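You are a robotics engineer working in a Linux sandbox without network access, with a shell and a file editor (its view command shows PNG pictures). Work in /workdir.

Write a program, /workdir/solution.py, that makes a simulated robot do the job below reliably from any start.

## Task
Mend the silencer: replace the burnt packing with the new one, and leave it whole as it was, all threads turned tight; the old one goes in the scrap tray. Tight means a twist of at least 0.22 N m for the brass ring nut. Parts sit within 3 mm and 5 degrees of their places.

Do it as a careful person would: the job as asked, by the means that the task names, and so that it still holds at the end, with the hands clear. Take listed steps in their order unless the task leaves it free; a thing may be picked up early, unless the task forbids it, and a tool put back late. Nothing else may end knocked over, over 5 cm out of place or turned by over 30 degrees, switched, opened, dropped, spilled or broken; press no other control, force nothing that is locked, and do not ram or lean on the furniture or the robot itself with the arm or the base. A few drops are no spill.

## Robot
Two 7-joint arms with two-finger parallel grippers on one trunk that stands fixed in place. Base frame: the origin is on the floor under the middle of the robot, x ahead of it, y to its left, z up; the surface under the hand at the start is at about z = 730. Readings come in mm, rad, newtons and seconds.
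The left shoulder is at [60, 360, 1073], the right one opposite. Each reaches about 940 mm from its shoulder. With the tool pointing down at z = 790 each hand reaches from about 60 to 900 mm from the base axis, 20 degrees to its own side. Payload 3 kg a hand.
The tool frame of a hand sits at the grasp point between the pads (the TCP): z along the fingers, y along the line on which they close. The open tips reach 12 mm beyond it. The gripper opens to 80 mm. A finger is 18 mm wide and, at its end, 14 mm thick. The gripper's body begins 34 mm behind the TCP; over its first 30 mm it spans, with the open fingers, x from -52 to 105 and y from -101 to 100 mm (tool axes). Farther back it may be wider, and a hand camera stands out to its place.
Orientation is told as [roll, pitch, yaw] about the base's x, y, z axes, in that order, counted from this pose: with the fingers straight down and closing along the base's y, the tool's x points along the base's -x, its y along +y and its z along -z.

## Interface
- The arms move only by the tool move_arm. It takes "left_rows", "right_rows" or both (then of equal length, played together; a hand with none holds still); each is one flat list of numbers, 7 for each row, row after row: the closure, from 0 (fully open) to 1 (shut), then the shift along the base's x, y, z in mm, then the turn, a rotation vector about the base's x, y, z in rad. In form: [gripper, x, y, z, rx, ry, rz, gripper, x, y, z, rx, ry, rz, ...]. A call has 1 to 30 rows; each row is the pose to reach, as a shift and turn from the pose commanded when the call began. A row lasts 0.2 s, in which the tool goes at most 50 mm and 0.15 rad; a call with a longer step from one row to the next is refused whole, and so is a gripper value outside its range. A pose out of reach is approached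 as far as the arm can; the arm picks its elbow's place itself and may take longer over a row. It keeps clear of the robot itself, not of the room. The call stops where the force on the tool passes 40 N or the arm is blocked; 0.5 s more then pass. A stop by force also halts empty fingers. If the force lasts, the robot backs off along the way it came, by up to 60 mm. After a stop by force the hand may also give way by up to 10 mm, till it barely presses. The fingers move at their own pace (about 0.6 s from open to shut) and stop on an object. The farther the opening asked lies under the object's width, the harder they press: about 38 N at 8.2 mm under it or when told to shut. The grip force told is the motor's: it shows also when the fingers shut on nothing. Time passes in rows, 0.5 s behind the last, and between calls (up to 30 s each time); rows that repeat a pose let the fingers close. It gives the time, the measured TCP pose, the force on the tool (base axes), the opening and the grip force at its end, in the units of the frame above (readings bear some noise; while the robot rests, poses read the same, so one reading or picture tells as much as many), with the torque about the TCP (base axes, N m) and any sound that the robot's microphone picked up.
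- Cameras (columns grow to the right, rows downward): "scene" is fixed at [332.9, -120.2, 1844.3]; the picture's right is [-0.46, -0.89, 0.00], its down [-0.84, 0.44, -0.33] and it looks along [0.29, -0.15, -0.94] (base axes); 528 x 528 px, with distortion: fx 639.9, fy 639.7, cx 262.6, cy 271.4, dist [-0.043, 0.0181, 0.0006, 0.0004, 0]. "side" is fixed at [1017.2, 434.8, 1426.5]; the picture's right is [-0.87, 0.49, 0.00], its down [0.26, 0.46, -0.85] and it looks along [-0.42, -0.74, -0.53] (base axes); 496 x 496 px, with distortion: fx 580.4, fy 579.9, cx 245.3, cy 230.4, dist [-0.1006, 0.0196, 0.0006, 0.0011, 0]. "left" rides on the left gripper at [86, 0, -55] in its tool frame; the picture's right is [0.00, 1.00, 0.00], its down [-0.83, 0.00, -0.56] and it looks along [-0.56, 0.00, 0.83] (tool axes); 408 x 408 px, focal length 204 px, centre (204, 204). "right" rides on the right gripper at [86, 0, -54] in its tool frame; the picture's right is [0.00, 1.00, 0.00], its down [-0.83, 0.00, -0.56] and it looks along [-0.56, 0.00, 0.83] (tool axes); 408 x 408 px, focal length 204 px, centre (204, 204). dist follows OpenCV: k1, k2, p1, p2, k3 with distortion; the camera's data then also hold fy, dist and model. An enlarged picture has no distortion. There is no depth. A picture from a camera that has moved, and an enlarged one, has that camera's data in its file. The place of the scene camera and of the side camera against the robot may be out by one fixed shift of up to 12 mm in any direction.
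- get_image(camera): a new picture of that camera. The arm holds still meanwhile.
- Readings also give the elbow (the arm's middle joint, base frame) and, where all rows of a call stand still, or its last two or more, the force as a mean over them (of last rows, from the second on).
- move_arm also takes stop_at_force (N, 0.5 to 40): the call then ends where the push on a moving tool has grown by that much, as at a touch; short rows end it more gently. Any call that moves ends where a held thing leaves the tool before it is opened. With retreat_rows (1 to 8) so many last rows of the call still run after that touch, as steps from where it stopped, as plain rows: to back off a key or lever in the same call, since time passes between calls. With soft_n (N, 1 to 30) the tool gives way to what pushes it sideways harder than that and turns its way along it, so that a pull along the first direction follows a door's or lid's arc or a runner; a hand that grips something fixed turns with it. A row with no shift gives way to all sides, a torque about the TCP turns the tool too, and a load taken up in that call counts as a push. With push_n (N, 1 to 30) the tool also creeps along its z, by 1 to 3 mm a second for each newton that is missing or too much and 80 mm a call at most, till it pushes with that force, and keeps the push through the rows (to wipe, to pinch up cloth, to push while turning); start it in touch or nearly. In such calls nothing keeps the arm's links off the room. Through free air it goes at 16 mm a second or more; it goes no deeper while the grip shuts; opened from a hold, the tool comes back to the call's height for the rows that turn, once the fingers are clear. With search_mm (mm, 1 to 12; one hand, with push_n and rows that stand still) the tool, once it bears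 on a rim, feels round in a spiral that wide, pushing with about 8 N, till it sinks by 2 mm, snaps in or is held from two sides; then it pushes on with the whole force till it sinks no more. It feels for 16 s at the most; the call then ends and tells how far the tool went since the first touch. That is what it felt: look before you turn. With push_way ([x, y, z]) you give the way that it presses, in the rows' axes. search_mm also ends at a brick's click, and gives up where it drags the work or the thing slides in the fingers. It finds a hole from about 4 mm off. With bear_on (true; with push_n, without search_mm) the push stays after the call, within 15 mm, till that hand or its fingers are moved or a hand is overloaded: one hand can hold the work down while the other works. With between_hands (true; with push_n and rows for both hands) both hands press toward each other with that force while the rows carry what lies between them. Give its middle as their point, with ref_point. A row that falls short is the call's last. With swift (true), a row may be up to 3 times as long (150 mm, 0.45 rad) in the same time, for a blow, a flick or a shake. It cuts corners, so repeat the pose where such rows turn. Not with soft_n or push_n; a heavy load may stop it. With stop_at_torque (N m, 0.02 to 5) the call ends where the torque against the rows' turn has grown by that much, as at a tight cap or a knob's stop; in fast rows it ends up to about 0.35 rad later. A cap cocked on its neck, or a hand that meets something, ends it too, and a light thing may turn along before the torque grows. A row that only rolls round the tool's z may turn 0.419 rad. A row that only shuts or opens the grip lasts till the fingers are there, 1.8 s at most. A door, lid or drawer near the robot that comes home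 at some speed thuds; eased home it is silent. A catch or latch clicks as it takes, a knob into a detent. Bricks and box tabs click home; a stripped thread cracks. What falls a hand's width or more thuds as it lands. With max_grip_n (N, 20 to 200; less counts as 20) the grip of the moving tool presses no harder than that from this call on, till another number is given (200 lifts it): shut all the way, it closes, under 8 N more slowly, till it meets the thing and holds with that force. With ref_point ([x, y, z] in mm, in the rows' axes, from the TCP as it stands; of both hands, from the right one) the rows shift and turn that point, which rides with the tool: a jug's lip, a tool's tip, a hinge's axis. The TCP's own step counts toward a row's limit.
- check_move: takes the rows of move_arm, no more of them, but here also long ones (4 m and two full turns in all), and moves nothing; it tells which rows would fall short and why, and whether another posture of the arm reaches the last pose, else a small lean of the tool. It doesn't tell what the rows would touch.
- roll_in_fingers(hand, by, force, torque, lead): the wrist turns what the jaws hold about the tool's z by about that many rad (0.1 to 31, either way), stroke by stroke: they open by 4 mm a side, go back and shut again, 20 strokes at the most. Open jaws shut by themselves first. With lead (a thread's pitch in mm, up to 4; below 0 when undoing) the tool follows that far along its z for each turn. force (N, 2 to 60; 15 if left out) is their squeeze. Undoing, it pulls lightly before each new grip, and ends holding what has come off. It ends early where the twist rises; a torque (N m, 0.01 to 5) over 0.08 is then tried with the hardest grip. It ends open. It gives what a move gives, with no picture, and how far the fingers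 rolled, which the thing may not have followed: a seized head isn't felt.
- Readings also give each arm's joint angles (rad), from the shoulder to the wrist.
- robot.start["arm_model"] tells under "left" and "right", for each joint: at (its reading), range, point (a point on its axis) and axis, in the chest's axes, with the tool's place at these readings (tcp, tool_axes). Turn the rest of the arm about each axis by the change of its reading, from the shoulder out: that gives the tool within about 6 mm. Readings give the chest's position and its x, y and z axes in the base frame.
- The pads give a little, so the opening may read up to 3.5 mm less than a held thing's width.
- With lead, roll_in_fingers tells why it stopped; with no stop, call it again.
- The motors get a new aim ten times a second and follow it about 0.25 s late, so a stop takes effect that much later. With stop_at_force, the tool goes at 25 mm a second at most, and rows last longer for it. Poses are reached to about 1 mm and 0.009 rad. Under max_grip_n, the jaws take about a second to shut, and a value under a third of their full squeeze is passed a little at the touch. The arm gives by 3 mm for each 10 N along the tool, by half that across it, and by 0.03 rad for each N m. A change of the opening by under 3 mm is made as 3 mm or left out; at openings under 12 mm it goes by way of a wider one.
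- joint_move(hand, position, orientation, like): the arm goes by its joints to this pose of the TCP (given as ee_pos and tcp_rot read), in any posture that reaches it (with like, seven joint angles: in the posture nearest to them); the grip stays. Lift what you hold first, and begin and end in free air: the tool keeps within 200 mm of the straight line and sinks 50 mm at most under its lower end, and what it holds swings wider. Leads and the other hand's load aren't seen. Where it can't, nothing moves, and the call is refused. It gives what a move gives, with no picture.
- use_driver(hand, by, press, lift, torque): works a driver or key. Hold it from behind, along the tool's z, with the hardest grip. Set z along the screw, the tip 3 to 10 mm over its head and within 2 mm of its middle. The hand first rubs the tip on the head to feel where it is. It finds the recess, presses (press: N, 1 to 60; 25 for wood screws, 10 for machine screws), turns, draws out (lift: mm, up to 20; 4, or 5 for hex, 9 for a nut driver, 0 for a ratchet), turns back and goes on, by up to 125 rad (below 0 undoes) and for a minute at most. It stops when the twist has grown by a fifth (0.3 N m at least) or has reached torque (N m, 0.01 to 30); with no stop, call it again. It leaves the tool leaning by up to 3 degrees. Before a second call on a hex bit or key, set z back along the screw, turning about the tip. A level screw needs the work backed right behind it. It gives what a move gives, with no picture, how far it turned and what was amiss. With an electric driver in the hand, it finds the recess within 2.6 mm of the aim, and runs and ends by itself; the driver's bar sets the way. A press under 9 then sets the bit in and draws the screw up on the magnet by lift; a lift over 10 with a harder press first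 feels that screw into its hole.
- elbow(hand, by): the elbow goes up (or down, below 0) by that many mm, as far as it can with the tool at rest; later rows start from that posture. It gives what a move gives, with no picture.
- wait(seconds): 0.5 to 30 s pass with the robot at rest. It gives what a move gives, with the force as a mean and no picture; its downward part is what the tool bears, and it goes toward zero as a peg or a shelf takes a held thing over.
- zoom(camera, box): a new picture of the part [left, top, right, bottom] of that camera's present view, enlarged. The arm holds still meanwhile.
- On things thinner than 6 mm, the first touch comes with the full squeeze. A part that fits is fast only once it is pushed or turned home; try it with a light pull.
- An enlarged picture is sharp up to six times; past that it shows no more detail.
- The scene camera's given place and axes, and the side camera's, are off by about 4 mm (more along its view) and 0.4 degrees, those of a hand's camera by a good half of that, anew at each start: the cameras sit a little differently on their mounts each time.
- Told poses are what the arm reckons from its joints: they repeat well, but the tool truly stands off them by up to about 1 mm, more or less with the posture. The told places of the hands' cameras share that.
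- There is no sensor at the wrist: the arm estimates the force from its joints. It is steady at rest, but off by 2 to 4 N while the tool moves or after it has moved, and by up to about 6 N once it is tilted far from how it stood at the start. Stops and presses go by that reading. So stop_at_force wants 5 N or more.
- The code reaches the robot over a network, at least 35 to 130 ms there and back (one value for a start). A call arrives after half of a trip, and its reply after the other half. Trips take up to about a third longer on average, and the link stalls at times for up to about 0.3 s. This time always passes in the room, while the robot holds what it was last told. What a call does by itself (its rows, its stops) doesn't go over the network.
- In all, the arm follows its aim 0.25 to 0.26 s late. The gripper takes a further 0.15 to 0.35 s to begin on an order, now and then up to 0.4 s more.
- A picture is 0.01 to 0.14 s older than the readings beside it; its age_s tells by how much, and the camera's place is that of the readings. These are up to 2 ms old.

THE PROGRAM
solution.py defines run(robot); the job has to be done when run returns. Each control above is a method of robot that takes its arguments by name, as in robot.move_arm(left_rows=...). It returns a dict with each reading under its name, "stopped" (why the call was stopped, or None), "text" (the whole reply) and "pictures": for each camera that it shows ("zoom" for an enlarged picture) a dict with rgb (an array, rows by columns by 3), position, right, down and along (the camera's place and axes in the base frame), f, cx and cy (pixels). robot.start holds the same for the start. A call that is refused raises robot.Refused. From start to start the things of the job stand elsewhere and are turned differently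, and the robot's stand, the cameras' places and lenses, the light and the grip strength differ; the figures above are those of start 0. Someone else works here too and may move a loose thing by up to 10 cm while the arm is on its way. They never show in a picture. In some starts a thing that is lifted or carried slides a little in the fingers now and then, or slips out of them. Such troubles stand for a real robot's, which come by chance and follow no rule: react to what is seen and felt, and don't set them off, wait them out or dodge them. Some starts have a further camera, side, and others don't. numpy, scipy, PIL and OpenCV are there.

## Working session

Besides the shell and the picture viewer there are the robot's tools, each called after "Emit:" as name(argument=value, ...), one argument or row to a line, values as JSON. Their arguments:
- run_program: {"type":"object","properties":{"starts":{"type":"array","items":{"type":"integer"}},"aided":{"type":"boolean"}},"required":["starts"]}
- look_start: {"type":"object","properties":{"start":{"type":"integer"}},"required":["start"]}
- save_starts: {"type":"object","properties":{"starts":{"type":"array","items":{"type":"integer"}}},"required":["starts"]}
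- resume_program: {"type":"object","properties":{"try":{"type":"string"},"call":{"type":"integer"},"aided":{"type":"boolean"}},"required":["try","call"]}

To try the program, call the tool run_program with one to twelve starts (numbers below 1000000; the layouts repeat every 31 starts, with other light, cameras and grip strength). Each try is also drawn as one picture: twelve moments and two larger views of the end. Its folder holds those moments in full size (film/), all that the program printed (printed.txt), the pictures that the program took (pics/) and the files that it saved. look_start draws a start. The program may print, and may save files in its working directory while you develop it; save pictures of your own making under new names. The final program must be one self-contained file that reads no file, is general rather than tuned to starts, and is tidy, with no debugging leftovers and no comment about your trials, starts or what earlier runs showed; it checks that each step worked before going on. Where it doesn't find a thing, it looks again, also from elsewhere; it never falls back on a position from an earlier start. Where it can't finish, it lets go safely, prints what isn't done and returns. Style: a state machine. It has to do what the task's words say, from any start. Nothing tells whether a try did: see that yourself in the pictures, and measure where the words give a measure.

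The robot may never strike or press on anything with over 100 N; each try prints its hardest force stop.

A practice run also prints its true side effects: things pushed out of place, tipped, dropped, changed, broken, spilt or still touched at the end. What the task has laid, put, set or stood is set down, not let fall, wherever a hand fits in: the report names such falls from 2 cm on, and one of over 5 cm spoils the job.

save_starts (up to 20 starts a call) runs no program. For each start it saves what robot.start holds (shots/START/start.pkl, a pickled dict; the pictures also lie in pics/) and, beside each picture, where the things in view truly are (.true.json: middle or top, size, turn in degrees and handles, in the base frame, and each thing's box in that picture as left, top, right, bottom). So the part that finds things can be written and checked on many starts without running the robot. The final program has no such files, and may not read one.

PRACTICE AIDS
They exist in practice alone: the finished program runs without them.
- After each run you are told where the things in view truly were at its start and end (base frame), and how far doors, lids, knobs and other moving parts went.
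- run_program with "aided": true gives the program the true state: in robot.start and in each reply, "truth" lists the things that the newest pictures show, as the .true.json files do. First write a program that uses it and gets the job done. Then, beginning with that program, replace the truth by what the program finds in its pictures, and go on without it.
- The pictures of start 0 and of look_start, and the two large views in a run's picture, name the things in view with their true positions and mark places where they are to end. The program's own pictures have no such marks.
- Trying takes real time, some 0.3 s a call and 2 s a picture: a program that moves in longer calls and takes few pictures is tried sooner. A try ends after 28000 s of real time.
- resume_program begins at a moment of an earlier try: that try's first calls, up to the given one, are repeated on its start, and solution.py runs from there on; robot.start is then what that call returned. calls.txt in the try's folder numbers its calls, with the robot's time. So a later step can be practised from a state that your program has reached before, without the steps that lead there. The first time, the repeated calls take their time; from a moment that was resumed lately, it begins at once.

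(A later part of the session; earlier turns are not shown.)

```bash
cd /workdir; cat dev/src/40_arm.py dev/src/50_grips.py
```

```text
# ---------------------------------------------------------------------------------------------
# The arm and its cameras
# ---------------------------------------------------------------------------------------------

FINGERS_DOWN = np.diag([-1.0, 1.0, -1.0])
FULL_OPENING, FINGER_TIP = 80.0, 12.0
ELBOW_ROOM = 80.0  # how far outside of its shoulder the elbow may go; no camera shows what is there
TOO_MUCH = 1000.0  # the strain of a move that can't be made
SWEEP, DESCENT = 41, 4  # poses on the way to a point over a goal, and on the way down from there
BRISK, STEADY, SLOW = 40.0, 20.0, 2.5  # mm a row


class Setback(Exception):
    """A step didn't work; the job goes on from what is known."""


def tool_at(bearing, tilt=0.0):
    """Fingers down, the camera on the robot's side, then tilted to point along the bearing."""
    return turn(bearing * UP) @ turn([0, -tilt, 0]) @ FINGERS_DOWN


def sweeps(tcp, tool, tcps, tools):
    """Straight ways from one tool pose to N others, as SWEEP times 2 N poses: they turn the short
    way round, and the long way. Where both ends have the same side up, so has all between them."""
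    pivots = np.where((tools[:, 2] @ tool[2] > 0.9)[:, None], tool[2], UP)
    tips = rotvec_between(pivots @ tool.T, np.einsum("nij,nj->ni", tools, pivots))
    twists = np.sum(rotvec_of((turn(tips) @ tool).transpose(0, 2, 1) @ tools) * pivots, 1, keepdims=True)
    twists = np.vstack([twists * pivots, (twists - np.copysign(2 * math.pi, twists)) * pivots])
    tcps, tips = np.tile(tcps, (2, 1)), np.tile(tips, (2, 1))
    return [(tcp + share * (tcps - tcp), turn(share * tips) @ tool @ turn(share * twists))
            for share in np.linspace(0, 1, SWEEP)]


class Chain:
    """A model of an arm's links, for N postures at a time."""

    def __init__(self, model, chest, tcp, tool):
        self.zero, self.range = np.array(model["at"]), np.array(model["range"])
        self.points, self.axes = np.add(chest, model["point"]), unit(model["axis"])
        self.tcp, self.tool = tcp, tool

    def place(self, joints):
        """A point on each joint's axis, these axes, the TCP and the tool's axes."""
        rotation, shift = np.tile(np.eye(3), (len(joints), 1, 1)), 0.0
        points, axes = [], []
        for point, axis, angles in zip(self.points, self.axes, (joints - self.zero).T):
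            points.append(rotation @ point + shift)
            axes.append(rotation @ axis)
            rotation = rotation @ turn(np.outer(angles, axis))
            shift = points[-1] - rotation @ point
        return np.stack(points, 1), np.stack(axes, 1), rotation @ self.tcp + shift, rotation @ self.tool

    def follow(self, joints, poses):
        """Joint angles, points, axes and the TCP at each pose. Like the robot, the model gets from
        one pose to the next by the least motion of its joints."""
        points, axes, tcp, tool = self.place(joints)
        for tcps, tools in poses:
            error = np.hstack([(tcps - tcp) / 1000, np.cross(tool, tools, axis=1).sum(2) / 2])
            motion = np.dstack([np.cross(axes, tcp[:, None] - points) / 1000, axes])
            gram = motion.transpose(0, 2, 1) @ motion + 1e-4 * np.eye(6)
            joints = joints + (motion @ np.linalg.solve(gram, error[..., None]))[..., 0]
            points, axes, tcp, tool = self.place(joints)
            yield joints, points, axes, tcp


@dataclass
class Rehearsal:
    """N moves as the arm would make them: how awkward each is, and pose by pose, the joints, the
    tool and the forearm. A forearm's frame lies at the wrist, with x toward the elbow."""
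    strain: np.ndarray
    joints: np.ndarray
    tcps: np.ndarray
    tools: np.ndarray
    wrists: np.ndarray
    forearms: np.ndarray


class Arm:
    def __init__(self, robot, side):
        self.robot, self.side = robot, side
        self.bumps = 0  # how often it has met something unforeseen
        self.read(robot.start)
        self.chain = Chain(robot.start["arm_model"][side], robot.start["chest position"], self.tcp, self.tool)
        self.shoulder = self.chain.points[1]
        self.outward = math.copysign(1, self.shoulder[1])
        self.resting_place = np.array([330.0, 200 * self.outward, 1180.0])
        self.closure = 1 - min(self.opening / FULL_OPENING, 1.0)
        self.camera = Camera(robot, side, self)

    def read(self, reply, aim=None):
        """Take the readings. aim: the commanded pose, where that isn't the measured one."""
        self.tcp = np.array(reply[f"{self.side}_ee_pos"], float)
        self.tool = Rotation.from_euler("xyz", reply[f"{self.side}_tcp_rot"]).as_matrix() @ FINGERS_DOWN
        self.opening = reply[f"{self.side}_width"]
        self.joints = np.array(reply[f"{self.side}_joint angles"], float)
        self.stopped = reply["stopped"] or ""
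        self.bumped = "blocked" in self.stopped or "passed its limit" in self.stopped
        self.bumps += self.bumped
        self.aim = (self.tcp, self.tool) if aim is None or self.stopped else aim

    def bearing(self, point):
        return math.atan2(point[1] - self.shoulder[1], point[0] - self.shoulder[0])

    def elbow_aside(self):
        """How far the elbow is from the upright plane through shoulder and wrist."""
        elbow, wrist = self.chain.place(self.joints[None])[0][0, [3, 5]] - self.shoulder
        return abs(elbow @ unit(np.cross(UP, wrist)))

    def rehearse(self, tcps, tools, rises=0.0, start=None):
        """Try in the model to go straight to rises mm over N poses and down to them, each turning
        the better way round. start: (joints, TCP, tool axes), if not those of now."""
        joints, *here = start or (self.joints, self.tcp, self.tool)
        rises = np.outer(rises, UP)
        poses = sweeps(*here, tcps + rises, tools)
        poses += [(np.tile(tcps + share * rises, (2, 1)), poses[-1][1])
                  for share in np.linspace(1, 0, DESCENT)]
        joints = np.tile(joints, (2 * len(tcps), 1))
        joints, points, axes, reached = map(np.array, zip(*self.chain.follow(joints, poses)))
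        tcps, tools = map(np.array, zip(*poses))
        elbows, wrists = points[:, :, 3] - self.shoulder, points[:, :, 5] - self.shoulder
        spare = np.minimum(joints - self.chain.range[:, 0], self.chain.range[:, 1] - joints).min(-1)
        strain = np.abs(np.diff(joints, axis=0)).sum((0, 2)) + 3 * np.abs(joints[-1, :, 6])
        for value, easy, most, weight in ((np.linalg.norm(wrists, axis=-1), 650, 708, 0.5),
                                          (self.outward * elbows[..., 1], 40, ELBOW_ROOM, 0.5),
                                          (-spare, -0.7, -0.1, 20),
                                          (np.linalg.norm(reached - tcps, axis=-1), 5, 20, 0.5)):
            if start:  # the arm won't be exactly there
                most -= 0.2 * (most - easy)
            at_end, on_way = value[-DESCENT:].max(0), value.max(0) - np.maximum(value[0] - most, 0)
            strain += weight * (np.maximum(at_end - easy, 0) + np.maximum(on_way - most, 0))
            strain += TOO_MUCH * ((at_end > most) | (on_way > most + 2 / weight))
        x = axes[:, :, 4] * np.sign(np.sum(axes[:, :, 4] * (elbows - wrists), -1, keepdims=True))
        forearms = np.stack([x, axes[:, :, 5], np.cross(x, axes[:, :, 5])], -1)
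        short, long = np.arange(len(strain)).reshape(2, -1)
        better = np.where(strain[short] <= strain[long], short, long)
        return Rehearsal(strain[better], *(a[:, better] for a in (joints, tcps, tools, points[:, :, 5], forearms)))

    def sweep(self, tcp, tool):
        """TCPs, tool axes, wrists and forearms on the straight way to a pose."""
        move = self.rehearse(tcp[None], tool[None])
        return [a[:SWEEP, 0] for a in (move.tcps, move.tools, move.wrists, move.forearms)]

    def rows(self, poses):
        """The rows for poses (TCP, tool axes); their turns may run on past half a turn."""
        rows, last = [], np.zeros(3)
        for tcp, tool in poses:
            rotvec = rotvec_of(tool @ self.aim[1].T)
            last = min(rotvec, rotvec - 2 * math.pi * unit(rotvec), key=lambda v: np.linalg.norm(v - last))
            rows += [float(value) for value in (self.closure, *(tcp - self.aim[0]), *last)]
        return rows

    def reaches(self, tcp, tool, rise):
        """Whether the robot agrees that the arm can go to rise mm over a pose, and down to it."""
        poses = list(zip(*self.sweep(tcp + rise * UP, tool)[:2]))[4::4] + [(tcp, tool)]
        try:
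            return "fall short" not in self.robot.check_move(**{f"{self.side}_rows": self.rows(poses)})["text"]
        except self.robot.Refused:
            return False

    def play(self, poses, **options):
        """One row for each pose (TCP, tool axes); whether they ran without a stop."""
        self.read(self.robot.move_arm(**{f"{self.side}_rows": self.rows(poses)}, **options), poses[-1])
        return not self.stopped

    def follow(self, stops, step, **options):
        """Go through poses at step mm a row, and come to rest; whether nothing stopped the arm."""
        corners = [self.aim] + list(stops)
        tcps = np.array([tcp for tcp, _ in corners])
        tools = Rotation.from_matrix([tool for _, tool in corners])
        turns = (tools[1:] * tools[:-1].inv()).magnitude()
        lengths = np.maximum(np.linalg.norm(np.diff(tcps, axis=0), axis=1) / step,
                             turns / min(0.13, 0.005 * step))
        times = np.append(0, np.cumsum(lengths + 1e-6))
        ticks = np.linspace(0, times[-1], math.ceil(times[-1]) + 1)[1:]
        poses = list(zip(np.column_stack([np.interp(ticks, times, column) for column in tcps.T]),
                         Slerp(times, tools)(ticks).as_matrix())) + 2 * corners[-1:]
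        return all(self.play(poses[first:first + 30], **options) for first in range(0, len(poses), 30))

    def move(self, stops, step=BRISK):
        """Go through poses in free air. If the arm meets something, it goes back part of the way."""
        way = [self.aim] + list(stops)
        if self.follow(stops, step):
            return
        trouble = self.stopped
        if self.bumped:
            gaps = [np.linalg.norm(tcp - self.tcp) for tcp, _ in way]
            behind = way[:max(np.argmin(gaps), 1)]
            self.follow([pose for pose, gap in zip(behind, gaps) if gap < 100][::-1] or behind[-1:], STEADY)
        raise Setback(f"the arm was stopped: {trouble}")

    def rise(self, height):
        self.move([(self.aim[0] + height * UP, self.aim[1])], STEADY / 2)

    def glide(self, tcp, tool):
        """Go straight to a pose, high over the bench."""
        self.move(list(zip(*self.sweep(tcp, tool)[:2])))

    def glances(self):
        """Views of what lies before the robot, taken from close to it."""
        for bearing in (-0.6, 0.0, 0.6):
            self.glide(self.resting_place + (120, 0, 0), tool_at(bearing))
            yield self.camera.look()

    def settle(self, tcp, tool):
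        """Go to a pose close by, as exactly as the arm can."""
        for _ in range(3):
            self.move([(tcp, tool)], STEADY / 2)
            if flat_distance(tcp, self.tcp) < 0.9 and np.linalg.norm(rotvec_of(tool @ self.tool.T)) < 0.01:
                return
            self.aim = self.tcp, self.tool
        if np.linalg.norm(tcp - self.tcp) > 2.5:
            raise Setback("the arm doesn't get where it should")

    def slide(self, z, force, step=SLOW):
        """Go straight up or down to this height; whether something stopped the tool on the way."""
        tcp, tool = self.aim
        if self.follow([(at_height(tcp, z), tool)], step, stop_at_force=force):
            return False
        if "something outside" in self.stopped:
            trouble = self.stopped
            self.follow([(tcp, tool)], STEADY / 2)
            raise Setback(f"the arm was stopped: {trouble}")
        if "row's line" in self.stopped:
            self.aim = at_height(tcp, self.tcp[2]), tool
        return True

    def lower(self, z, step=SLOW):
        """Go down to this height unless something is in the way; whether the tool got there."""
        return any(not self.slide(z, force, step) or self.tcp[2] < z + 1.5 for force in (7.0, 10.0))

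    def feel_down(self):
        """Feel round for the opening that the held part has missed."""
        self.play([self.aim], push_n=8.0, search_mm=4.0, push_way=[0, 0, -1])
        self.aim = self.tcp, self.tool

    def drag(self, tcp, shift):
        """From over the end of a shift, feel the way to a thing's top and draw it along."""
        tool = self.aim[1]
        if not self.follow([(at_height(tcp, self.aim[0][2]), tool)], SLOW, stop_at_force=8.0):
            self.move([(self.tcp + 3 * unit(shift), tool)], SLOW)
        if self.slide(tcp[2] - 8, 6.0, SLOW / 2):
            pressing = self.tcp - 2.5 * UP
            self.follow([(pressing, tool), (pressing + shift, tool)], 1.5 * SLOW, stop_at_force=18.0)

    def set_jaws(self, opening):
        self.closure = 1 - min(opening / FULL_OPENING, 1.0)
        self.play([self.aim], max_grip_n=GRIP_FORCE)

    def holds(self, part):
        return self.closure > 0.99 and abs(self.opening - 2 * part.radius) < 5

    def wound_up(self, point, way):
        """The tool's axes over a point from which half a turn and more about its z, one way (1) or the
        other (-1), keeps joint 7 near the middle of its range, so that the elbow stays put."""
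        middle = self.chain.range[6].mean() * np.sign(self.chain.axes[6] @ self.chain.tool[:, 2])
        return tool_at(self.bearing(point) - middle + way * 1.8)

    def twist(self, by, force, **options):
        """Roll the ring nut in the fingers, following its thread."""
        self.read(self.robot.roll_in_fingers(hand=self.side, by=by, force=force,
                                             lead=math.copysign(PITCH, by), **options))
        self.closure = 1.0 if self.opening < 2 * NUT.radius + 2 else 1 - self.opening / FULL_OPENING
        if self.bumped:
            raise Setback(f"the arm was stopped: {self.stopped}")
        return self.stopped

    def wait(self, seconds):
        self.read(self.robot.wait(seconds=seconds), self.aim)

    def raise_elbow(self):
        self.read(self.robot.elbow(hand=self.side, by=150))

    def unwind(self):
        """Swing by the joints into the usual posture, high over the bench and away from its ends."""
        bearing = -0.15 * self.outward
        tcp = at_height(self.shoulder, BENCH_LEVEL + 390) + 630 * heading(bearing)
        self.move([(at_height(self.tcp, tcp[2]), self.tool), (tcp, self.tool)])
        with contextlib.suppress(self.robot.Refused):
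            self.read(self.robot.joint_move(hand=self.side, position=tcp.tolist(), orientation=[0, 0, bearing],
                                            like=[0.15, 0.3, 0, 1.6, 0, 1.2, 0]))


class Camera:
    def __init__(self, robot, name, arm=None):
        self.robot, self.name, self.arm = robot, name, arm
        self.mount = np.zeros(6)
        self.bench_tone = None
        self.first = self.view_of(robot.start["pictures"][name])

    def view_of(self, picture):
        hand = self.arm and (self.arm.tcp, self.arm.tool, self.arm.opening)
        return View(picture, hand, self.mount, USUAL_BENCH_TONE if self.bench_tone is None else self.bench_tone)

    def look(self):
        view = self.view_of(self.robot.get_image(camera=self.name)["pictures"][self.name])
        if self.bench_tone is None:
            self.bench_tone = view.find_bench_tone()
            if self.bench_tone is not None:
                view.bench_tone = self.bench_tone
        return view

    def look_at(self, shape, pose, slack):
        """An enlarged view of a shape, with slack mm of room around it."""
        ring = (shape.radius + slack) * heading(np.arange(12) * math.pi / 6)
        reach = (shape.length / 2 + slack) * UP
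        points = np.vstack([ring + reach, ring - reach]) @ turn_between(UP, pose.axis).T + pose.centre
        if self.arm:
            tcp, tool, _ = self.first.hand
            points = (points - self.arm.tcp) @ self.arm.tool @ tool.T + tcp
        size = self.first.size
        pixels = np.clip(self.first.project(points), 0, size)
        half = np.clip(np.ptp(pixels, axis=0).max(), size.min() / 4, size.min()) / 2
        middle = np.clip((pixels.min(0) + pixels.max(0)) / 2, half, size - half)
        box = [int(round(v)) for v in (*(middle - half), *(middle + half))]
        return self.view_of(self.robot.zoom(camera=self.name, box=box)["pictures"]["zoom"])


# ---------------------------------------------------------------------------------------------
# Choosing grips and ways
# ---------------------------------------------------------------------------------------------

GRIP_FORCE = 40.0
# How far a part may have left to go down when it is let go: as planned, and once it is held.
PLANNED_DROP, MOST_DROP = 11.0, 17.0


def slab(corners, ys, spacing=4.0):
    """Points of the tool frame: a line through corners (x, z), repeated at each y."""
    corners = np.array(corners, float)
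    line = np.vstack([np.linspace(a, b, math.ceil(np.linalg.norm(b - a) / spacing) + 1)
                      for a, b in zip(corners, corners[1:])])
    return np.array([(x, y, z) for x, z in line for y in ys])


HAND = np.vstack([
    slab([(-32, -100), (-32, -62), (-22, -34), (22, -34), (32, -62), (32, -100)], np.linspace(-104, 104, 15)),
    slab([(-52, -85), (-52, -40), (-24, -40)], (-20, 0, 20)),
    slab([(30, -92), (66, -72), (88, -45), (106, -62), (106, -88)], (-16, 0, 16)),
    slab([(-65, -270), (-65, -100), (65, -100), (65, -270)], np.linspace(-90, 90, 7), 25)])
FOREARM = slab([(200, 55), (0, 55), (-40, 40), (-55, 0), (200, 0), (-55, 0), (-40, -40), (0, -55), (200, -55)],
               np.linspace(-125, 125, 9), 30)


def opening_for(part, snug=False):
    return min(FULL_OPENING, 2 * part.radius + (9 if snug else 22))


def hand_points(opening, shut_to=None):
    """Points on the hand, with the fingers anywhere between two openings."""
    inner = (opening if shut_to is None else shut_to + 3) / 2
    ys = np.linspace(inner, opening / 2 + 15, 3)
    return np.vstack([HAND, slab([(-9.5, -34), (-9.5, 12), (9.5, 12), (9.5, -34)], np.append(ys, -ys), 6),
                      slab([(-12, -34), (-12, -12), (12, -12), (12, -34)],
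                           (opening / 2 + 30, -opening / 2 - 30), 8)])


def part_points(part, pose):
    disc = np.vstack([r * heading(np.arange(16) * math.pi / 8) for r in (part.radius, part.radius / 2, 0)])
    points = np.vstack([disc + h * UP for h in np.linspace(-0.5, 0.5, 5) * part.length])
    return points @ turn_between(UP, pose.axis).T + pose.centre


def lift_needed(heights, tcps, tools, points):
    """How far each tool pose has to rise for its points to be above the heights."""
    points = np.vstack([points.T, np.ones(len(points))]).astype(np.float32)
    frames = np.dstack([tools, tcps - (*CORNER, 0)]) / np.array([[CELL], [CELL], [1]])
    lifts = np.zeros(len(tcps))
    for i in range(0, len(tcps), 100):
        row, column, z = frames[i:i + 100].astype(np.float32).transpose(1, 0, 2).copy() @ points
        below = cv2.remap(heights, column, row, cv2.INTER_NEAREST, borderMode=cv2.BORDER_REPLICATE)
        lifts[i:i + 100] = np.max(below - z, 1)
    return lifts


def route(arm, heights, tcp, tool, points, clearance):
    """A way to a pose, or to a point over it, that keeps the points and the forearm above the
    heights and climbs no higher than it must."""
    tcps, tools, wrists, forearms = arm.sweep(tcp, tool)
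    z = tcps[:, 2] + np.maximum(lift_needed(heights, tcps, tools, points) + clearance,
                                lift_needed(heights, wrists, forearms, FOREARM))
    z[[0, -1]] = np.maximum(z[[0, -1]], tcps[[0, -1], 2])
    stride = flat_distance(tcps[0], tcps[1]) + 100 * np.linalg.norm(rotvec_of(tools[1] @ tools[0].T))
    index = np.arange(len(z))
    z = np.max(z - 3 * stride * np.maximum(np.abs(index[:, None] - index) - 1, 0), 1)
    z = np.minimum(np.maximum.accumulate(z), np.maximum.accumulate(z[::-1])[::-1])
    return [(at_height(p, height), axes) for p, height, axes in zip(tcps, z, tools)]


@dataclass
class Grips:
    """Poses of the tool in a part's own frame, and how much less than ideal each is."""
    tcps: np.ndarray
    tools: np.ndarray
    costs: np.ndarray


def grips_on(part):
    """Grips across a part's wall, from either end, at many slants and depths."""
    slants = (0, 0.2, 0.35, 0.5, 0.7, 0.95, 1.2, math.pi / 2)
    depths = (*range(-7, 11), 12, 14, 16, 18, 22, 30, 45)
    grips = []
    for end, slant in itertools.product((1, -1), sorted({*slants, *np.negative(slants)})):
        tool = tool_at(0, slant + math.pi * (end < 0))
        hand = HAND @ tool.T
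        hand = hand[np.hypot(hand[:, 0], hand[:, 1]) < part.radius + 2.5]
        pad = min(FINGER_TIP / max(math.cos(slant), 0.01), 9 / max(abs(math.sin(slant)), 0.01))
        low, high = sorted(end * np.array(part.wall))
        for depth in depths:
            height = part.length / 2 - depth
            touching = min(high, height + pad) - max(low, height - pad)
            if touching >= 4 and np.all(end * hand[:, 2] > depth + 2):
                room_to_slide = high - (height - pad)
                cost = 2 * max(20 - room_to_slide, 0) + 0.1 * abs(depth - 12) + 12 * abs(slant)
                short = 4.0 * (abs(slant) > 1.5)  # a level hand's body has to clear the part below too
                grips.append((end * height * UP - short * tool[:, 2], tool, cost))
    return Grips(*map(np.array, zip(*grips)))


def grip_as_held(held):
    """The one grip that goes with a part's pose in the tool frame."""
    tool = turn_between(held.axis, UP)
    tool = turn(math.atan2(tool[0, 1], tool[1, 1]) * UP) @ tool
    return Grips(np.array([-tool @ held.centre]), tool[None], np.zeros(1))


@dataclass
class Posture:
    """A way for the hand to stand on a part that has this pose."""
    cost: float
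    grip: int
    pose: Pose
    tcp: np.ndarray
    tool: np.ndarray
    floor: float  # the TCP's least height
    rise: float  # from how far above the hand comes down
    above: tuple  # (joints, TCP, tool axes) up there


class Postures:
    """For each grip (rows), the ways in which the hand fits on a part that has one of some poses.

    places: (pose, cost) pairs. With drop, the hand may stop that far above a pose. With snug, the
    fingers open less and may come closer to other things.
    """

    def __init__(self, arm, bench, part, grips, places, drop=0.0, snug=False):
        self.arm, self.poses, rises = arm, [], []
        self.heights = bench.heights(15, part)
        points = hand_points(opening_for(part, snug), 2 * part.radius)
        columns, maps = [], {}
        for pose, cost in places:
            on_tube = bench.on_tube(pose)
            if on_tube not in maps:
                maps[on_tube] = [bench.heights(margin, part, 2.0 if on_tube else None)
                                 for margin in ((2, 6) if snug else (5, 15))]
            first = arm.bearing(pose.centre) if pose.lean < 0.3 else math.atan2(*pose.axis[1::-1])
            spins = turn_between(UP, pose.axis) @ turn(np.outer(first + np.arange(24) * math.pi / 12, UP))
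            tools = spins @ grips.tools[:, None]
            tcps = pose.centre + np.einsum("sij,gj->gsi", spins, grips.tcps)
            costs = cost + 40 * np.abs(tools[..., 2, 1])
            for tcp, tool in bench.snags:
                costs += 40 * ((np.linalg.norm(tcps - tcp, axis=-1) < 30) & (np.sum(tools * tool, (2, 3)) > 2.9))
            costs[(tools[..., 2, 2] > 0.1) | (np.abs(tools[..., 2, 1]) > 0.33)] = np.inf
            open_ = np.isfinite(costs)
            tight, roomy = (lift_needed(heights, tcps[open_], tools[open_], points) + 0.9
                            for heights in maps[on_tube])
            floors = tcps[..., 2].copy()
            floors[open_] += tight
            tight = np.maximum(tight, 0)
            costs[open_] += np.where(tight > drop, np.inf,
                                     tight * (1 if on_tube else 20) + 25 * (roomy > tight + 0.5))
            tcps[open_] += tight[:, None] * UP
            columns.append((tcps, tools, floors, costs))
            off_tube = bench.level + TUBE_TOP + 20 + part.length / 2 - pose.centre[2]
            self.poses += [pose] * len(spins)
            rises += [max(50.0, off_tube * on_tube)] * len(spins)
        self.rises = np.array(rises)
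        self.tcps, self.tools, self.floors, self.costs = (np.concatenate(c, 1) for c in zip(*columns))

    def rehearsed(self, grips, start=None):
        """The Postures that the whole arm can take, the best first. grips: rows to try, for all
        columns or for each."""
        entries = np.broadcast_arrays(grips, np.arange(len(self.poses)))
        grips, columns = (a[np.isfinite(self.costs[tuple(entries)])] for a in entries)
        if not len(grips):
            return []
        tcps, tools, rises = self.tcps[grips, columns], self.tools[grips, columns], self.rises[columns]
        moves = self.arm.rehearse(tcps, tools, rises, start)
        lifts = lift_needed(self.heights, moves.wrists[-1], moves.forearms[-1], FOREARM)
        costs = self.costs[grips, columns] + moves.strain + 0.5 * np.maximum(lifts + 25, 0)
        return [Posture(costs[i], grips[i], self.poses[columns[i]], tcps[i], tools[i],
                        self.floors[grips[i], columns[i]], rises[i],
                        tuple(a[-DESCENT, i] for a in (moves.joints, moves.tcps, moves.tools)))
                for i in np.argsort(costs) if moves.strain[i] < TOO_MUCH and lifts[i] < (-5 if start else 0)]


def ways_to_take(grips, source, target):
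    """Postures of the source from which the arm can go on to one of the target, the best first."""
    least = grips.costs + target.costs.min(1)
    costs = source.costs + least[:, None]
    kinds = np.unique(grips.tools, axis=0, return_inverse=True)[1].ravel()
    best_depths = [np.where((kinds == kind)[:, None], costs, np.inf).argmin(0) for kind in np.unique(kinds)]
    takes = source.rehearsed(np.unique(best_depths, axis=0))
    found = []
    for take in sorted(takes, key=lambda take: take.cost + least[take.grip])[:80]:
        if take.cost + least[take.grip] >= min((cost for cost, _ in found), default=math.inf):
            break
        found += [(grips.costs[take.grip] + take.cost + put.cost, take)
                  for put in target.rehearsed(take.grip, take.above)[:1]]
    return [take for _, take in sorted(found, key=lambda pair: pair[0])]


def drag_for(arm, bench, part):
    """(TCP, tool axes, shift) for drawing a part into the open under the shut finger tips; None
    if that can't be done."""
    pose = bench.poses[part]
    top = pose.centre + UP / max(math.cos(pose.lean) / (part.length / 2), math.sin(pose.lean) / part.radius)
    slants = np.repeat([-0.75, -0.5, -0.25, 0, 0.25, 0.5, 0.75], 24)
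    tools = np.array([tool_at(spin * math.pi / 12, slant) for spin, slant in enumerate(slants)])
    tips = np.column_stack([9 * np.sign(slants), 0 * slants, np.full(len(slants), FINGER_TIP)])
    tcps = top - np.einsum("nij,nj->ni", tools, tips)
    tight, roomy = bench.heights(0, part), bench.heights(8, part)
    overhang = np.mean(lookup(bench.from_beyond, tcps[:, None] + HAND @ tools.transpose(0, 2, 1)) < 10, 1)
    for shift in bench.ways_out(part):
        costs = 30 * np.abs(slants) + 400 * overhang
        for share in (0, 1):
            moves = arm.rehearse(tcps + share * shift, tools, 50.0)
            costs += moves.strain / 2
            costs += TOO_MUCH * (lift_needed(roomy, moves.wrists[-1], moves.forearms[-1], FOREARM) > 0)
        for share in np.linspace(0, 1, 5):
            way = tcps + share * shift
            costs += 10 * (lift_needed(roomy, way, tools, HAND) > 0)
            costs += TOO_MUCH * (lift_needed(tight, way, tools, hand_points(0)) > 3)
        for best in np.argsort(costs)[:3]:
            if costs[best] < TOO_MUCH / 2 and arm.reaches(tcps[best], tools[best], 50):
                return tcps[best], tools[best], shift
    return None
```

```bash
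cd /workdir; cat dev/build.sh; cat dev/lg.sh; cat dev/harness.py; ls runs/033_start27; dev/lg.sh 033_start27 30 75 200 | head -90
```

```text
#!/bin/bash
# build.sh         -> final program;  build.sh dev [config.py] -> with the harness
cd /workdir; cat dev/src/*.py > solution.py
if [ "$1" = dev ]; then cat dev/harness.py >> solution.py; [ -n "$2" ] && cat dev/$2 >> solution.py; fi
python3 -m py_compile solution.py && wc -l solution.py; rm -rf __pycache__
#!/bin/bash
# lg.sh run from to : compact log
awk -v a=$2 -v b=$3 '$1>=a && $1<=b' /workdir/runs/$1/log.txt | sed -e 's/move_arm//; s/, /,/g; s/ {} / /; s/  */ /g; s/.max_grip_n.: 40.0/G/; s/.stop_at_force.: /F/; s/; the commanded pose.*//; s/stopped in row/row/; s/ (right hand)//; s/ (left hand)//' | grep -v "zoom {\|get_image {" | cut -c1-${4:-190}


# ======================= dev harness =======================
import pickle, time as _time, traceback, json as _json
INJECT = {}
#CONFIG
_N={'brass ring nut':NUT,'blue end cap':CAP,'silencer sleeve':SLEEVE,'new packing':NEW,'burnt packing':OLD}
_LOG=open('log.txt','w'); _T={}; _S=dict(n=0,t=0,job=None,tray=None,pic=None,rel=None,state='',k=0,side='right'); _SHOTS=[]
def L(*a): print(_S['n'],'%.0fs'%_S['t'],*a,file=_LOG,flush=True)
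def E(*a): L('!!',*a); print(_S['n'],*a)
def r1(v,k=1): return [round(float(x),k) for x in v]
class _Robot:
    def __init__(s,r): s.r=r; s.start=r.start; s.Refused=r.Refused; s.truth(r.start)
    def truth(s,rep):
        job=_S['job']
        for t in rep.get('truth') or []:
            if t['name']=='scrap tray':
                c=np.array(t.get('centre') or t['top'])[:2]
                if _S['tray'] is not None and np.linalg.norm(c-_S['tray'])>20: E('TRAY MOVED',_S['tray'],c,_S['state'])
                _S['tray']=c
            if 'centre' not in t or t['name'] not in _N: continue
            key=_N.get(t['name'],t['name']); c=np.array(t['centre'],float); old=_T.get(key)
            inhand=job and job.part is key and (job.held is not None or _S['state'] in('unscrew','tighten','release','recover'))
            if old is not None and not inhand and np.linalg.norm(old['centre']-c)>4 and t['name']!='scrap tray': E('MOVED',t['name'],old['centre'],c,'tilt',t['tilt'],_S['state'],'tcp',job.arm and r1(job.arm.tcp,0))
            _T[key]=dict(t,centre=c,n=_S['n'])
            if job and job.part is key and job.held is not None and job.arm.side+'_ee_pos' in rep:
                a=job.arm; R=Rotation.from_euler('xyz',rep[a.side+'_tcp_rot']).as_matrix()@FINGERS_DOWN
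                rel=R.T@(c-rep[a.side+'_ee_pos'])
                if _S['rel'] is not None and np.linalg.norm(rel-_S['rel'])>2.5: (L if _S['state']=='release' else E)('SLID',t['name'],r1(_S['rel'],0),r1(rel,0),'at',c,'tilt',t['tilt'],_S['state'])
                _S['rel']=rel
        if job and job.held is None: _S['rel']=None
    def __getattr__(s,name):
        def call(**k):
            job=_S['job']
            if INJECT.get('call'): INJECT['call'](s,name,k)
            _S['n']+=1
            rep=(INJECT.get('around') or (lambda r,name,k:getattr(r,name)(**k)))(s.r,name,k); _S['t']=rep.get('t',_S['t'])
            h=k.get('hand') or ('left' if 'left_rows' in k else 'right' if 'right_rows' in k else _S['side']); 
            opts={a:b for a,b in k.items() if not a.endswith('rows')}
            if h+'_ee_pos' in rep:
                _S['side']=h
                ex=[l[:160] for l in rep['text'].split('\n') if any(w in l for w in('out of reach','heard','rolled','strokes','went','search','felt','sank'))]
                L('  ',name,len(k.get(h+'_rows',[]))//7,opts,rep[h+'_ee_pos'],rep[h+'_tcp_rot'],'F',rep[h+'_wrist_force'],'w',rep[h+'_width'],'q7',rep[h+'_joint angles'][6],'el',r1(rep[h+'_elbow'],0),(rep['stopped'] or '').replace('the force on the tool changed by as much as was asked','TOUCH')[:200],ex or '')
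                if name!="elbow" and any("out of reach" in e or "heard" in e for e in ex): E(_S['state'],[e[:90] for e in ex])
                if 'passed its limit' in (rep['stopped'] or '') or 'blocked' in (rep['stopped'] or ''): E(_S['state'],rep['stopped'][:110])
            elif name=='check_move':
                if 'fall short' in rep['text']: L('  ',name,rep['text'][:140].replace('\n',' '))
            else: L('  ',name,opts)
            s.truth(rep); return rep
        return call
_fit=fit; _view_of=Camera.view_of
def _vo(s,picture):
    v=_view_of(s,picture); v.picture=picture; v.call=_S['n']; return v
Camera.view_of=_vo
def fit(sights,pose,doubt,mount=None):
    f=_fit(sights,pose,doubt,mount); view,shape,h,posts=sights[0]
    t=_T.get(shape); err=t and r1(f.pose.centre+h*f.pose.axis-t['centre'])
    L('     fit',shape.name,'sup %.2f n %d'%(f.support,f.count),r1(f.pose.centre),'lean %.1f'%math.degrees(math.acos(np.clip(f.pose.axis[2],-1,1))),'ERR',err,t and t['tilt'],
      'tint %.2f'%view.tint_share(shape,(f.pose.centre+h*f.pose.axis)[None],f.pose.axis[None],posts)[0],*(['mount',r1(f.mount,3)] if doubt[:,6:].any() else []))
    _SHOTS.append(dict(call=view.call,state=_S['state'],part=shape.name,guess=(pose.centre,pose.axis),doubt=doubt,found=(f.pose.centre,f.pose.axis),support=f.support,posts=posts,h=h,truth=t))
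    return f
_VIEWS={}
_vo2=Camera.view_of
def _vo3(s,picture):
    v=_vo2(s,picture); _VIEWS[(_S['n'],s.name)]=v; v.mount=s.mount; return v
Camera.view_of=_vo3
def _wrap(name):
    f=getattr(Job,name)
    def g(self):
        _S['state']=name
        if name=='make_room': E('make_room',self.part.name)
        L('==',name,self.part and self.part.name,self.goal)
        if INJECT.get('state'): INJECT['state'](self,name)
        try: return f(self)
        except Setback as e: L('!! setback',e); raise
    g.__name__=name; setattr(Job,name,g)
for _n in 'survey calibrate map_bench decide search reach make_room grasp lift carry align set_down release straighten unscrew tighten inspect finish recover give_up'.split(): _wrap(_n)
def run(robot):
    job=Job(_Robot(robot)); _S['job']=job
    try: job.run()
    except Exception: print(traceback.format_exc()[-1500:])
    print('t',_S['t'],'calls',_S['n'],'cpu',round(_time.process_time()),'setbacks',job.setbacks)
    b=job.bench
    pickle.dump(dict(fits=_SHOTS,views={k:dict(pic=v.picture,hand=v.hand,mount=v.mount,tone=v.bench_tone) for k,v in _VIEWS.items()},
        bench=dict(foot=b.foot,tray=b.tray and (b.tray.centre,b.tray.along),green=b.green,known=b.known)),open('shots.pkl','wb'))
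calls.txt
film
film.png
log.txt
pics
printed.txt
shots.pkl
solution.py
30 49s fit new packing sup 0.41 n 274 [893.0,-71.9,756.3] lean 82.0 ERR [43.0,247.1,-29.7] 0 tint 0.61
31 49s fit new packing sup 0.40 n 309 [876.8,-115.4,782.7] lean 44.8 ERR [26.8,203.6,-3.3] 0 tint 0.78
32 49s fit new packing sup 0.51 n 320 [906.6,-115.3,773.6] lean 58.8 ERR [56.6,203.7,-12.4] 0 tint 0.84
33 49s fit new packing sup 0.28 n 337 [880.5,-69.4,782.7] lean 61.5 ERR [30.5,249.6,-3.3] 0 tint 0.65
34 54s 6 [760.0,-189.6,918.8] [-0.003,0.0,0.024] F [1.2,0.2,0.6] w 79.8 q7 0.23 el [318.0,-301.0,1264.0] 
36 54s fit new packing sup 0.35 n 353 [1128.2,-202.7,770.3] lean 71.8 ERR [278.2,116.3,-15.7] 0 tint 0.47
37 54s fit new packing sup 0.35 n 351 [1127.5,-221.3,766.2] lean 73.5 ERR [277.5,97.7,-19.8] 0 tint 0.55
38 54s fit new packing sup 0.21 n 160 [767.3,-305.5,837.4] lean 27.6 ERR [-82.7,13.5,51.4] 0 tint 0.46
39 57s 3 [759.4,-205.5,943.0] [0.003,0.004,-0.012] F [1.4,1.2,-0.9] w 79.8 q7 0.237 el [311.0,-308.0,1275.0] 
41 57s fit new packing sup 0.39 n 273 [1126.2,-195.2,778.9] lean 1.9 ERR [276.2,123.8,-7.1] 0 tint 0.49
41 57s fit new packing sup 0.26 n 274 [1126.3,-195.3,778.9] lean 0.0 ERR [276.3,123.7,-7.1] 0 tint 0.50
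42 57s fit new packing sup 0.32 n 318 [1106.3,-194.7,782.8] lean 1.6 ERR [256.3,124.3,-3.2] 0 tint 0.44
42 57s fit new packing sup 0.25 n 318 [1106.3,-194.4,782.7] lean 0.0 ERR [256.3,124.6,-3.3] 0 tint 0.45
43 57s fit new packing sup 0.40 n 213 [1123.6,-208.5,784.3] lean 3.2 ERR [273.6,110.5,-1.7] 0 tint 0.81
43 57s fit new packing sup 0.28 n 234 [1123.5,-208.9,784.1] lean 0.0 ERR [273.5,110.1,-1.9] 0 tint 0.82
44 57s fit new packing sup 0.52 n 171 [1130.2,-195.0,791.7] lean 9.0 ERR [280.2,124.0,5.7] 0 tint 0.67
45 57s fit new packing sup 0.23 n 226 [1123.9,-212.4,788.1] lean 42.8 ERR [273.9,106.6,2.1] 0 tint 0.62
46 57s fit new packing sup 0.40 n 276 [1127.0,-195.1,784.5] lean 18.2 ERR [277.0,123.9,-1.5] 0 tint 0.65
47 62s 5 [766.2,-143.8,911.7] [-0.003,0.0,0.124] F [1.7,0.7,0.9] w 79.8 q7 0.199 el [328.0,-285.0,1244.0] 
49 62s fit new packing sup 0.34 n 335 [904.1,-116.5,785.0] lean 1.1 ERR [54.1,202.5,-1.0] 0 tint 0.71
49 62s fit new packing sup 0.31 n 333 [904.8,-116.6,785.0] lean 0.0 ERR [54.8,202.4,-1.0] 0 tint 0.75
50 62s fit new packing sup 0.37 n 294 [898.4,-86.7,758.6] lean 89.2 ERR [48.4,232.3,-27.4] 0 tint 0.60
51 62s fit new packing sup 0.32 n 333 [901.6,-86.1,786.9] lean 0.5 ERR [51.6,232.9,0.9] 0 tint 0.55
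51 62s fit new packing sup 0.32 n 333 [901.6,-86.3,786.9] lean 0.0 ERR [51.6,232.7,0.9] 0 tint 0.55
52 62s fit new packing sup 0.52 n 337 [894.9,-118.1,784.8] lean 44.4 ERR [44.9,200.9,-1.2] 0 tint 0.90
53 62s fit new packing sup 0.33 n 351 [889.7,-104.6,789.2] lean 41.0 ERR [39.7,214.4,3.2] 0 tint 0.80
54 62s fit new packing sup 0.48 n 301 [905.5,-86.4,773.8] lean 89.6 ERR [55.5,232.6,-12.2] 0 tint 0.75
55 70s 18 [330.0,-199.8,1179.6] [0.003,0.002,-0.002] F [2.6,0.5,0.0] w 79.8 q7 0.449 el [-99.0,-414.0,1353.0] 
56 70s fit new packing sup 0.93 n 334 [850.7,-320.5,786.1] lean 0.2 ERR [0.7,-1.5,0.1] 0 tint 0.87
56 70s fit new packing sup 0.52 n 363 [1127.9,-122.0,756.4] lean 91.5 ERR [277.9,197.0,-29.6] 0 tint 0.94
56 70s fit new packing sup 0.64 n 296 [1116.9,-91.7,752.2] lean 91.7 ERR [266.9,227.3,-33.8] 0 tint 0.99
56 70s fit new packing sup 0.91 n 336 [855.5,-322.4,781.2] lean 2.7 ERR [5.5,-3.4,-4.8] 0 tint 0.88
56 70s fit new packing sup 0.70 n 162 [846.4,-337.4,755.4] lean 89.0 ERR [-3.6,-18.4,-30.6] 0 tint 0.64
56 70s fit new packing sup 0.44 n 258 [845.0,-351.1,752.1] lean 90.1 ERR [-5.0,-32.1,-33.9] 0 tint 0.65
57 76s 18 [762.3,-300.0,956.9] [-0.002,0.0,-0.221] F [1.8,0.7,0.4] w 79.8 q7 0.293 el [304.0,-335.0,1289.0] 
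59 76s fit new packing sup 0.40 n 190 [767.8,-307.0,922.2] lean 2.2 ERR [-82.2,12.0,136.2] 0 tint 0.73
59 76s fit new packing sup 0.33 n 194 [766.8,-307.3,922.4] lean 0.0 ERR [-83.2,11.7,136.4] 0 tint 0.73
60 76s fit new packing sup 0.28 n 253 [889.1,-296.4,789.1] lean 33.4 ERR [39.1,22.6,3.1] 0 tint 0.60
61 76s fit new packing sup 0.33 n 209 [880.7,-305.9,787.8] lean 47.6 ERR [30.7,13.1,1.8] 0 tint 0.50
62 76s fit new packing sup 0.29 n 270 [868.3,-283.1,784.2] lean 29.8 ERR [18.3,35.9,-1.8] 0 tint 0.67
63 78s 4 [718.7,-290.9,936.3] [0.0,0.0,-0.231] F [1.5,0.6,-0.8] w 79.8 q7 0.323 el [279.0,-333.0,1314.0] 
64 80s 7 {F7.0} [718.9,-290.8,911.4] [0.0,0.0,-0.231] F [1.9,0.1,-0.5] w 79.8 q7 0.321 el [288.0,-332.0,1305.0] 
66 80s fit new packing sup 0.35 n 231 [888.2,-284.7,785.9] lean 23.4 ERR [38.2,34.3,-0.1] 0 tint 0.58
67 80s fit new packing sup 0.33 n 245 [847.5,-290.7,784.6] lean 43.2 ERR [-2.5,28.3,-1.4] 0 tint 0.64
68 80s fit new packing sup 0.27 n 276 [882.8,-284.8,789.2] lean 64.6 ERR [32.8,34.2,3.2] 0 tint 0.76
69 83s 4 [661.1,-286.6,891.8] [0.0,0.0,-0.255] F [2.2,0.7,0.9] w 79.8 q7 0.361 el [259.0,-332.0,1331.0] 
70 85s 11 {F7.0} [661.4,-286.6,849.9] [0.0,0.0,-0.255] F [2.2,0.5,0.4] w 79.8 q7 0.358 el [278.0,-329.0,1314.0] 
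72 85s fit new packing sup 0.39 n 171 [843.0,-303.5,775.3] lean 56.0 ERR [-7.0,15.5,-10.7] 0 tint 0.44
73 85s fit new packing sup 0.66 n 85 [846.6,-376.2,793.9] lean 74.8 ERR [-3.4,-57.2,7.9] 0 tint 0.79
74 85s fit new packing sup 0.44 n 125 [879.0,-304.1,775.8] lean 89.0 ERR [29.0,14.9,-10.2] 0 tint 0.64
75 88s 9 [768.6,-142.0,891.7] [0.0,0.002,0.131] F [2.1,0.0,-0.2] w 79.8 q7 0.194 el [334.0,-283.0,1233.0] 
```

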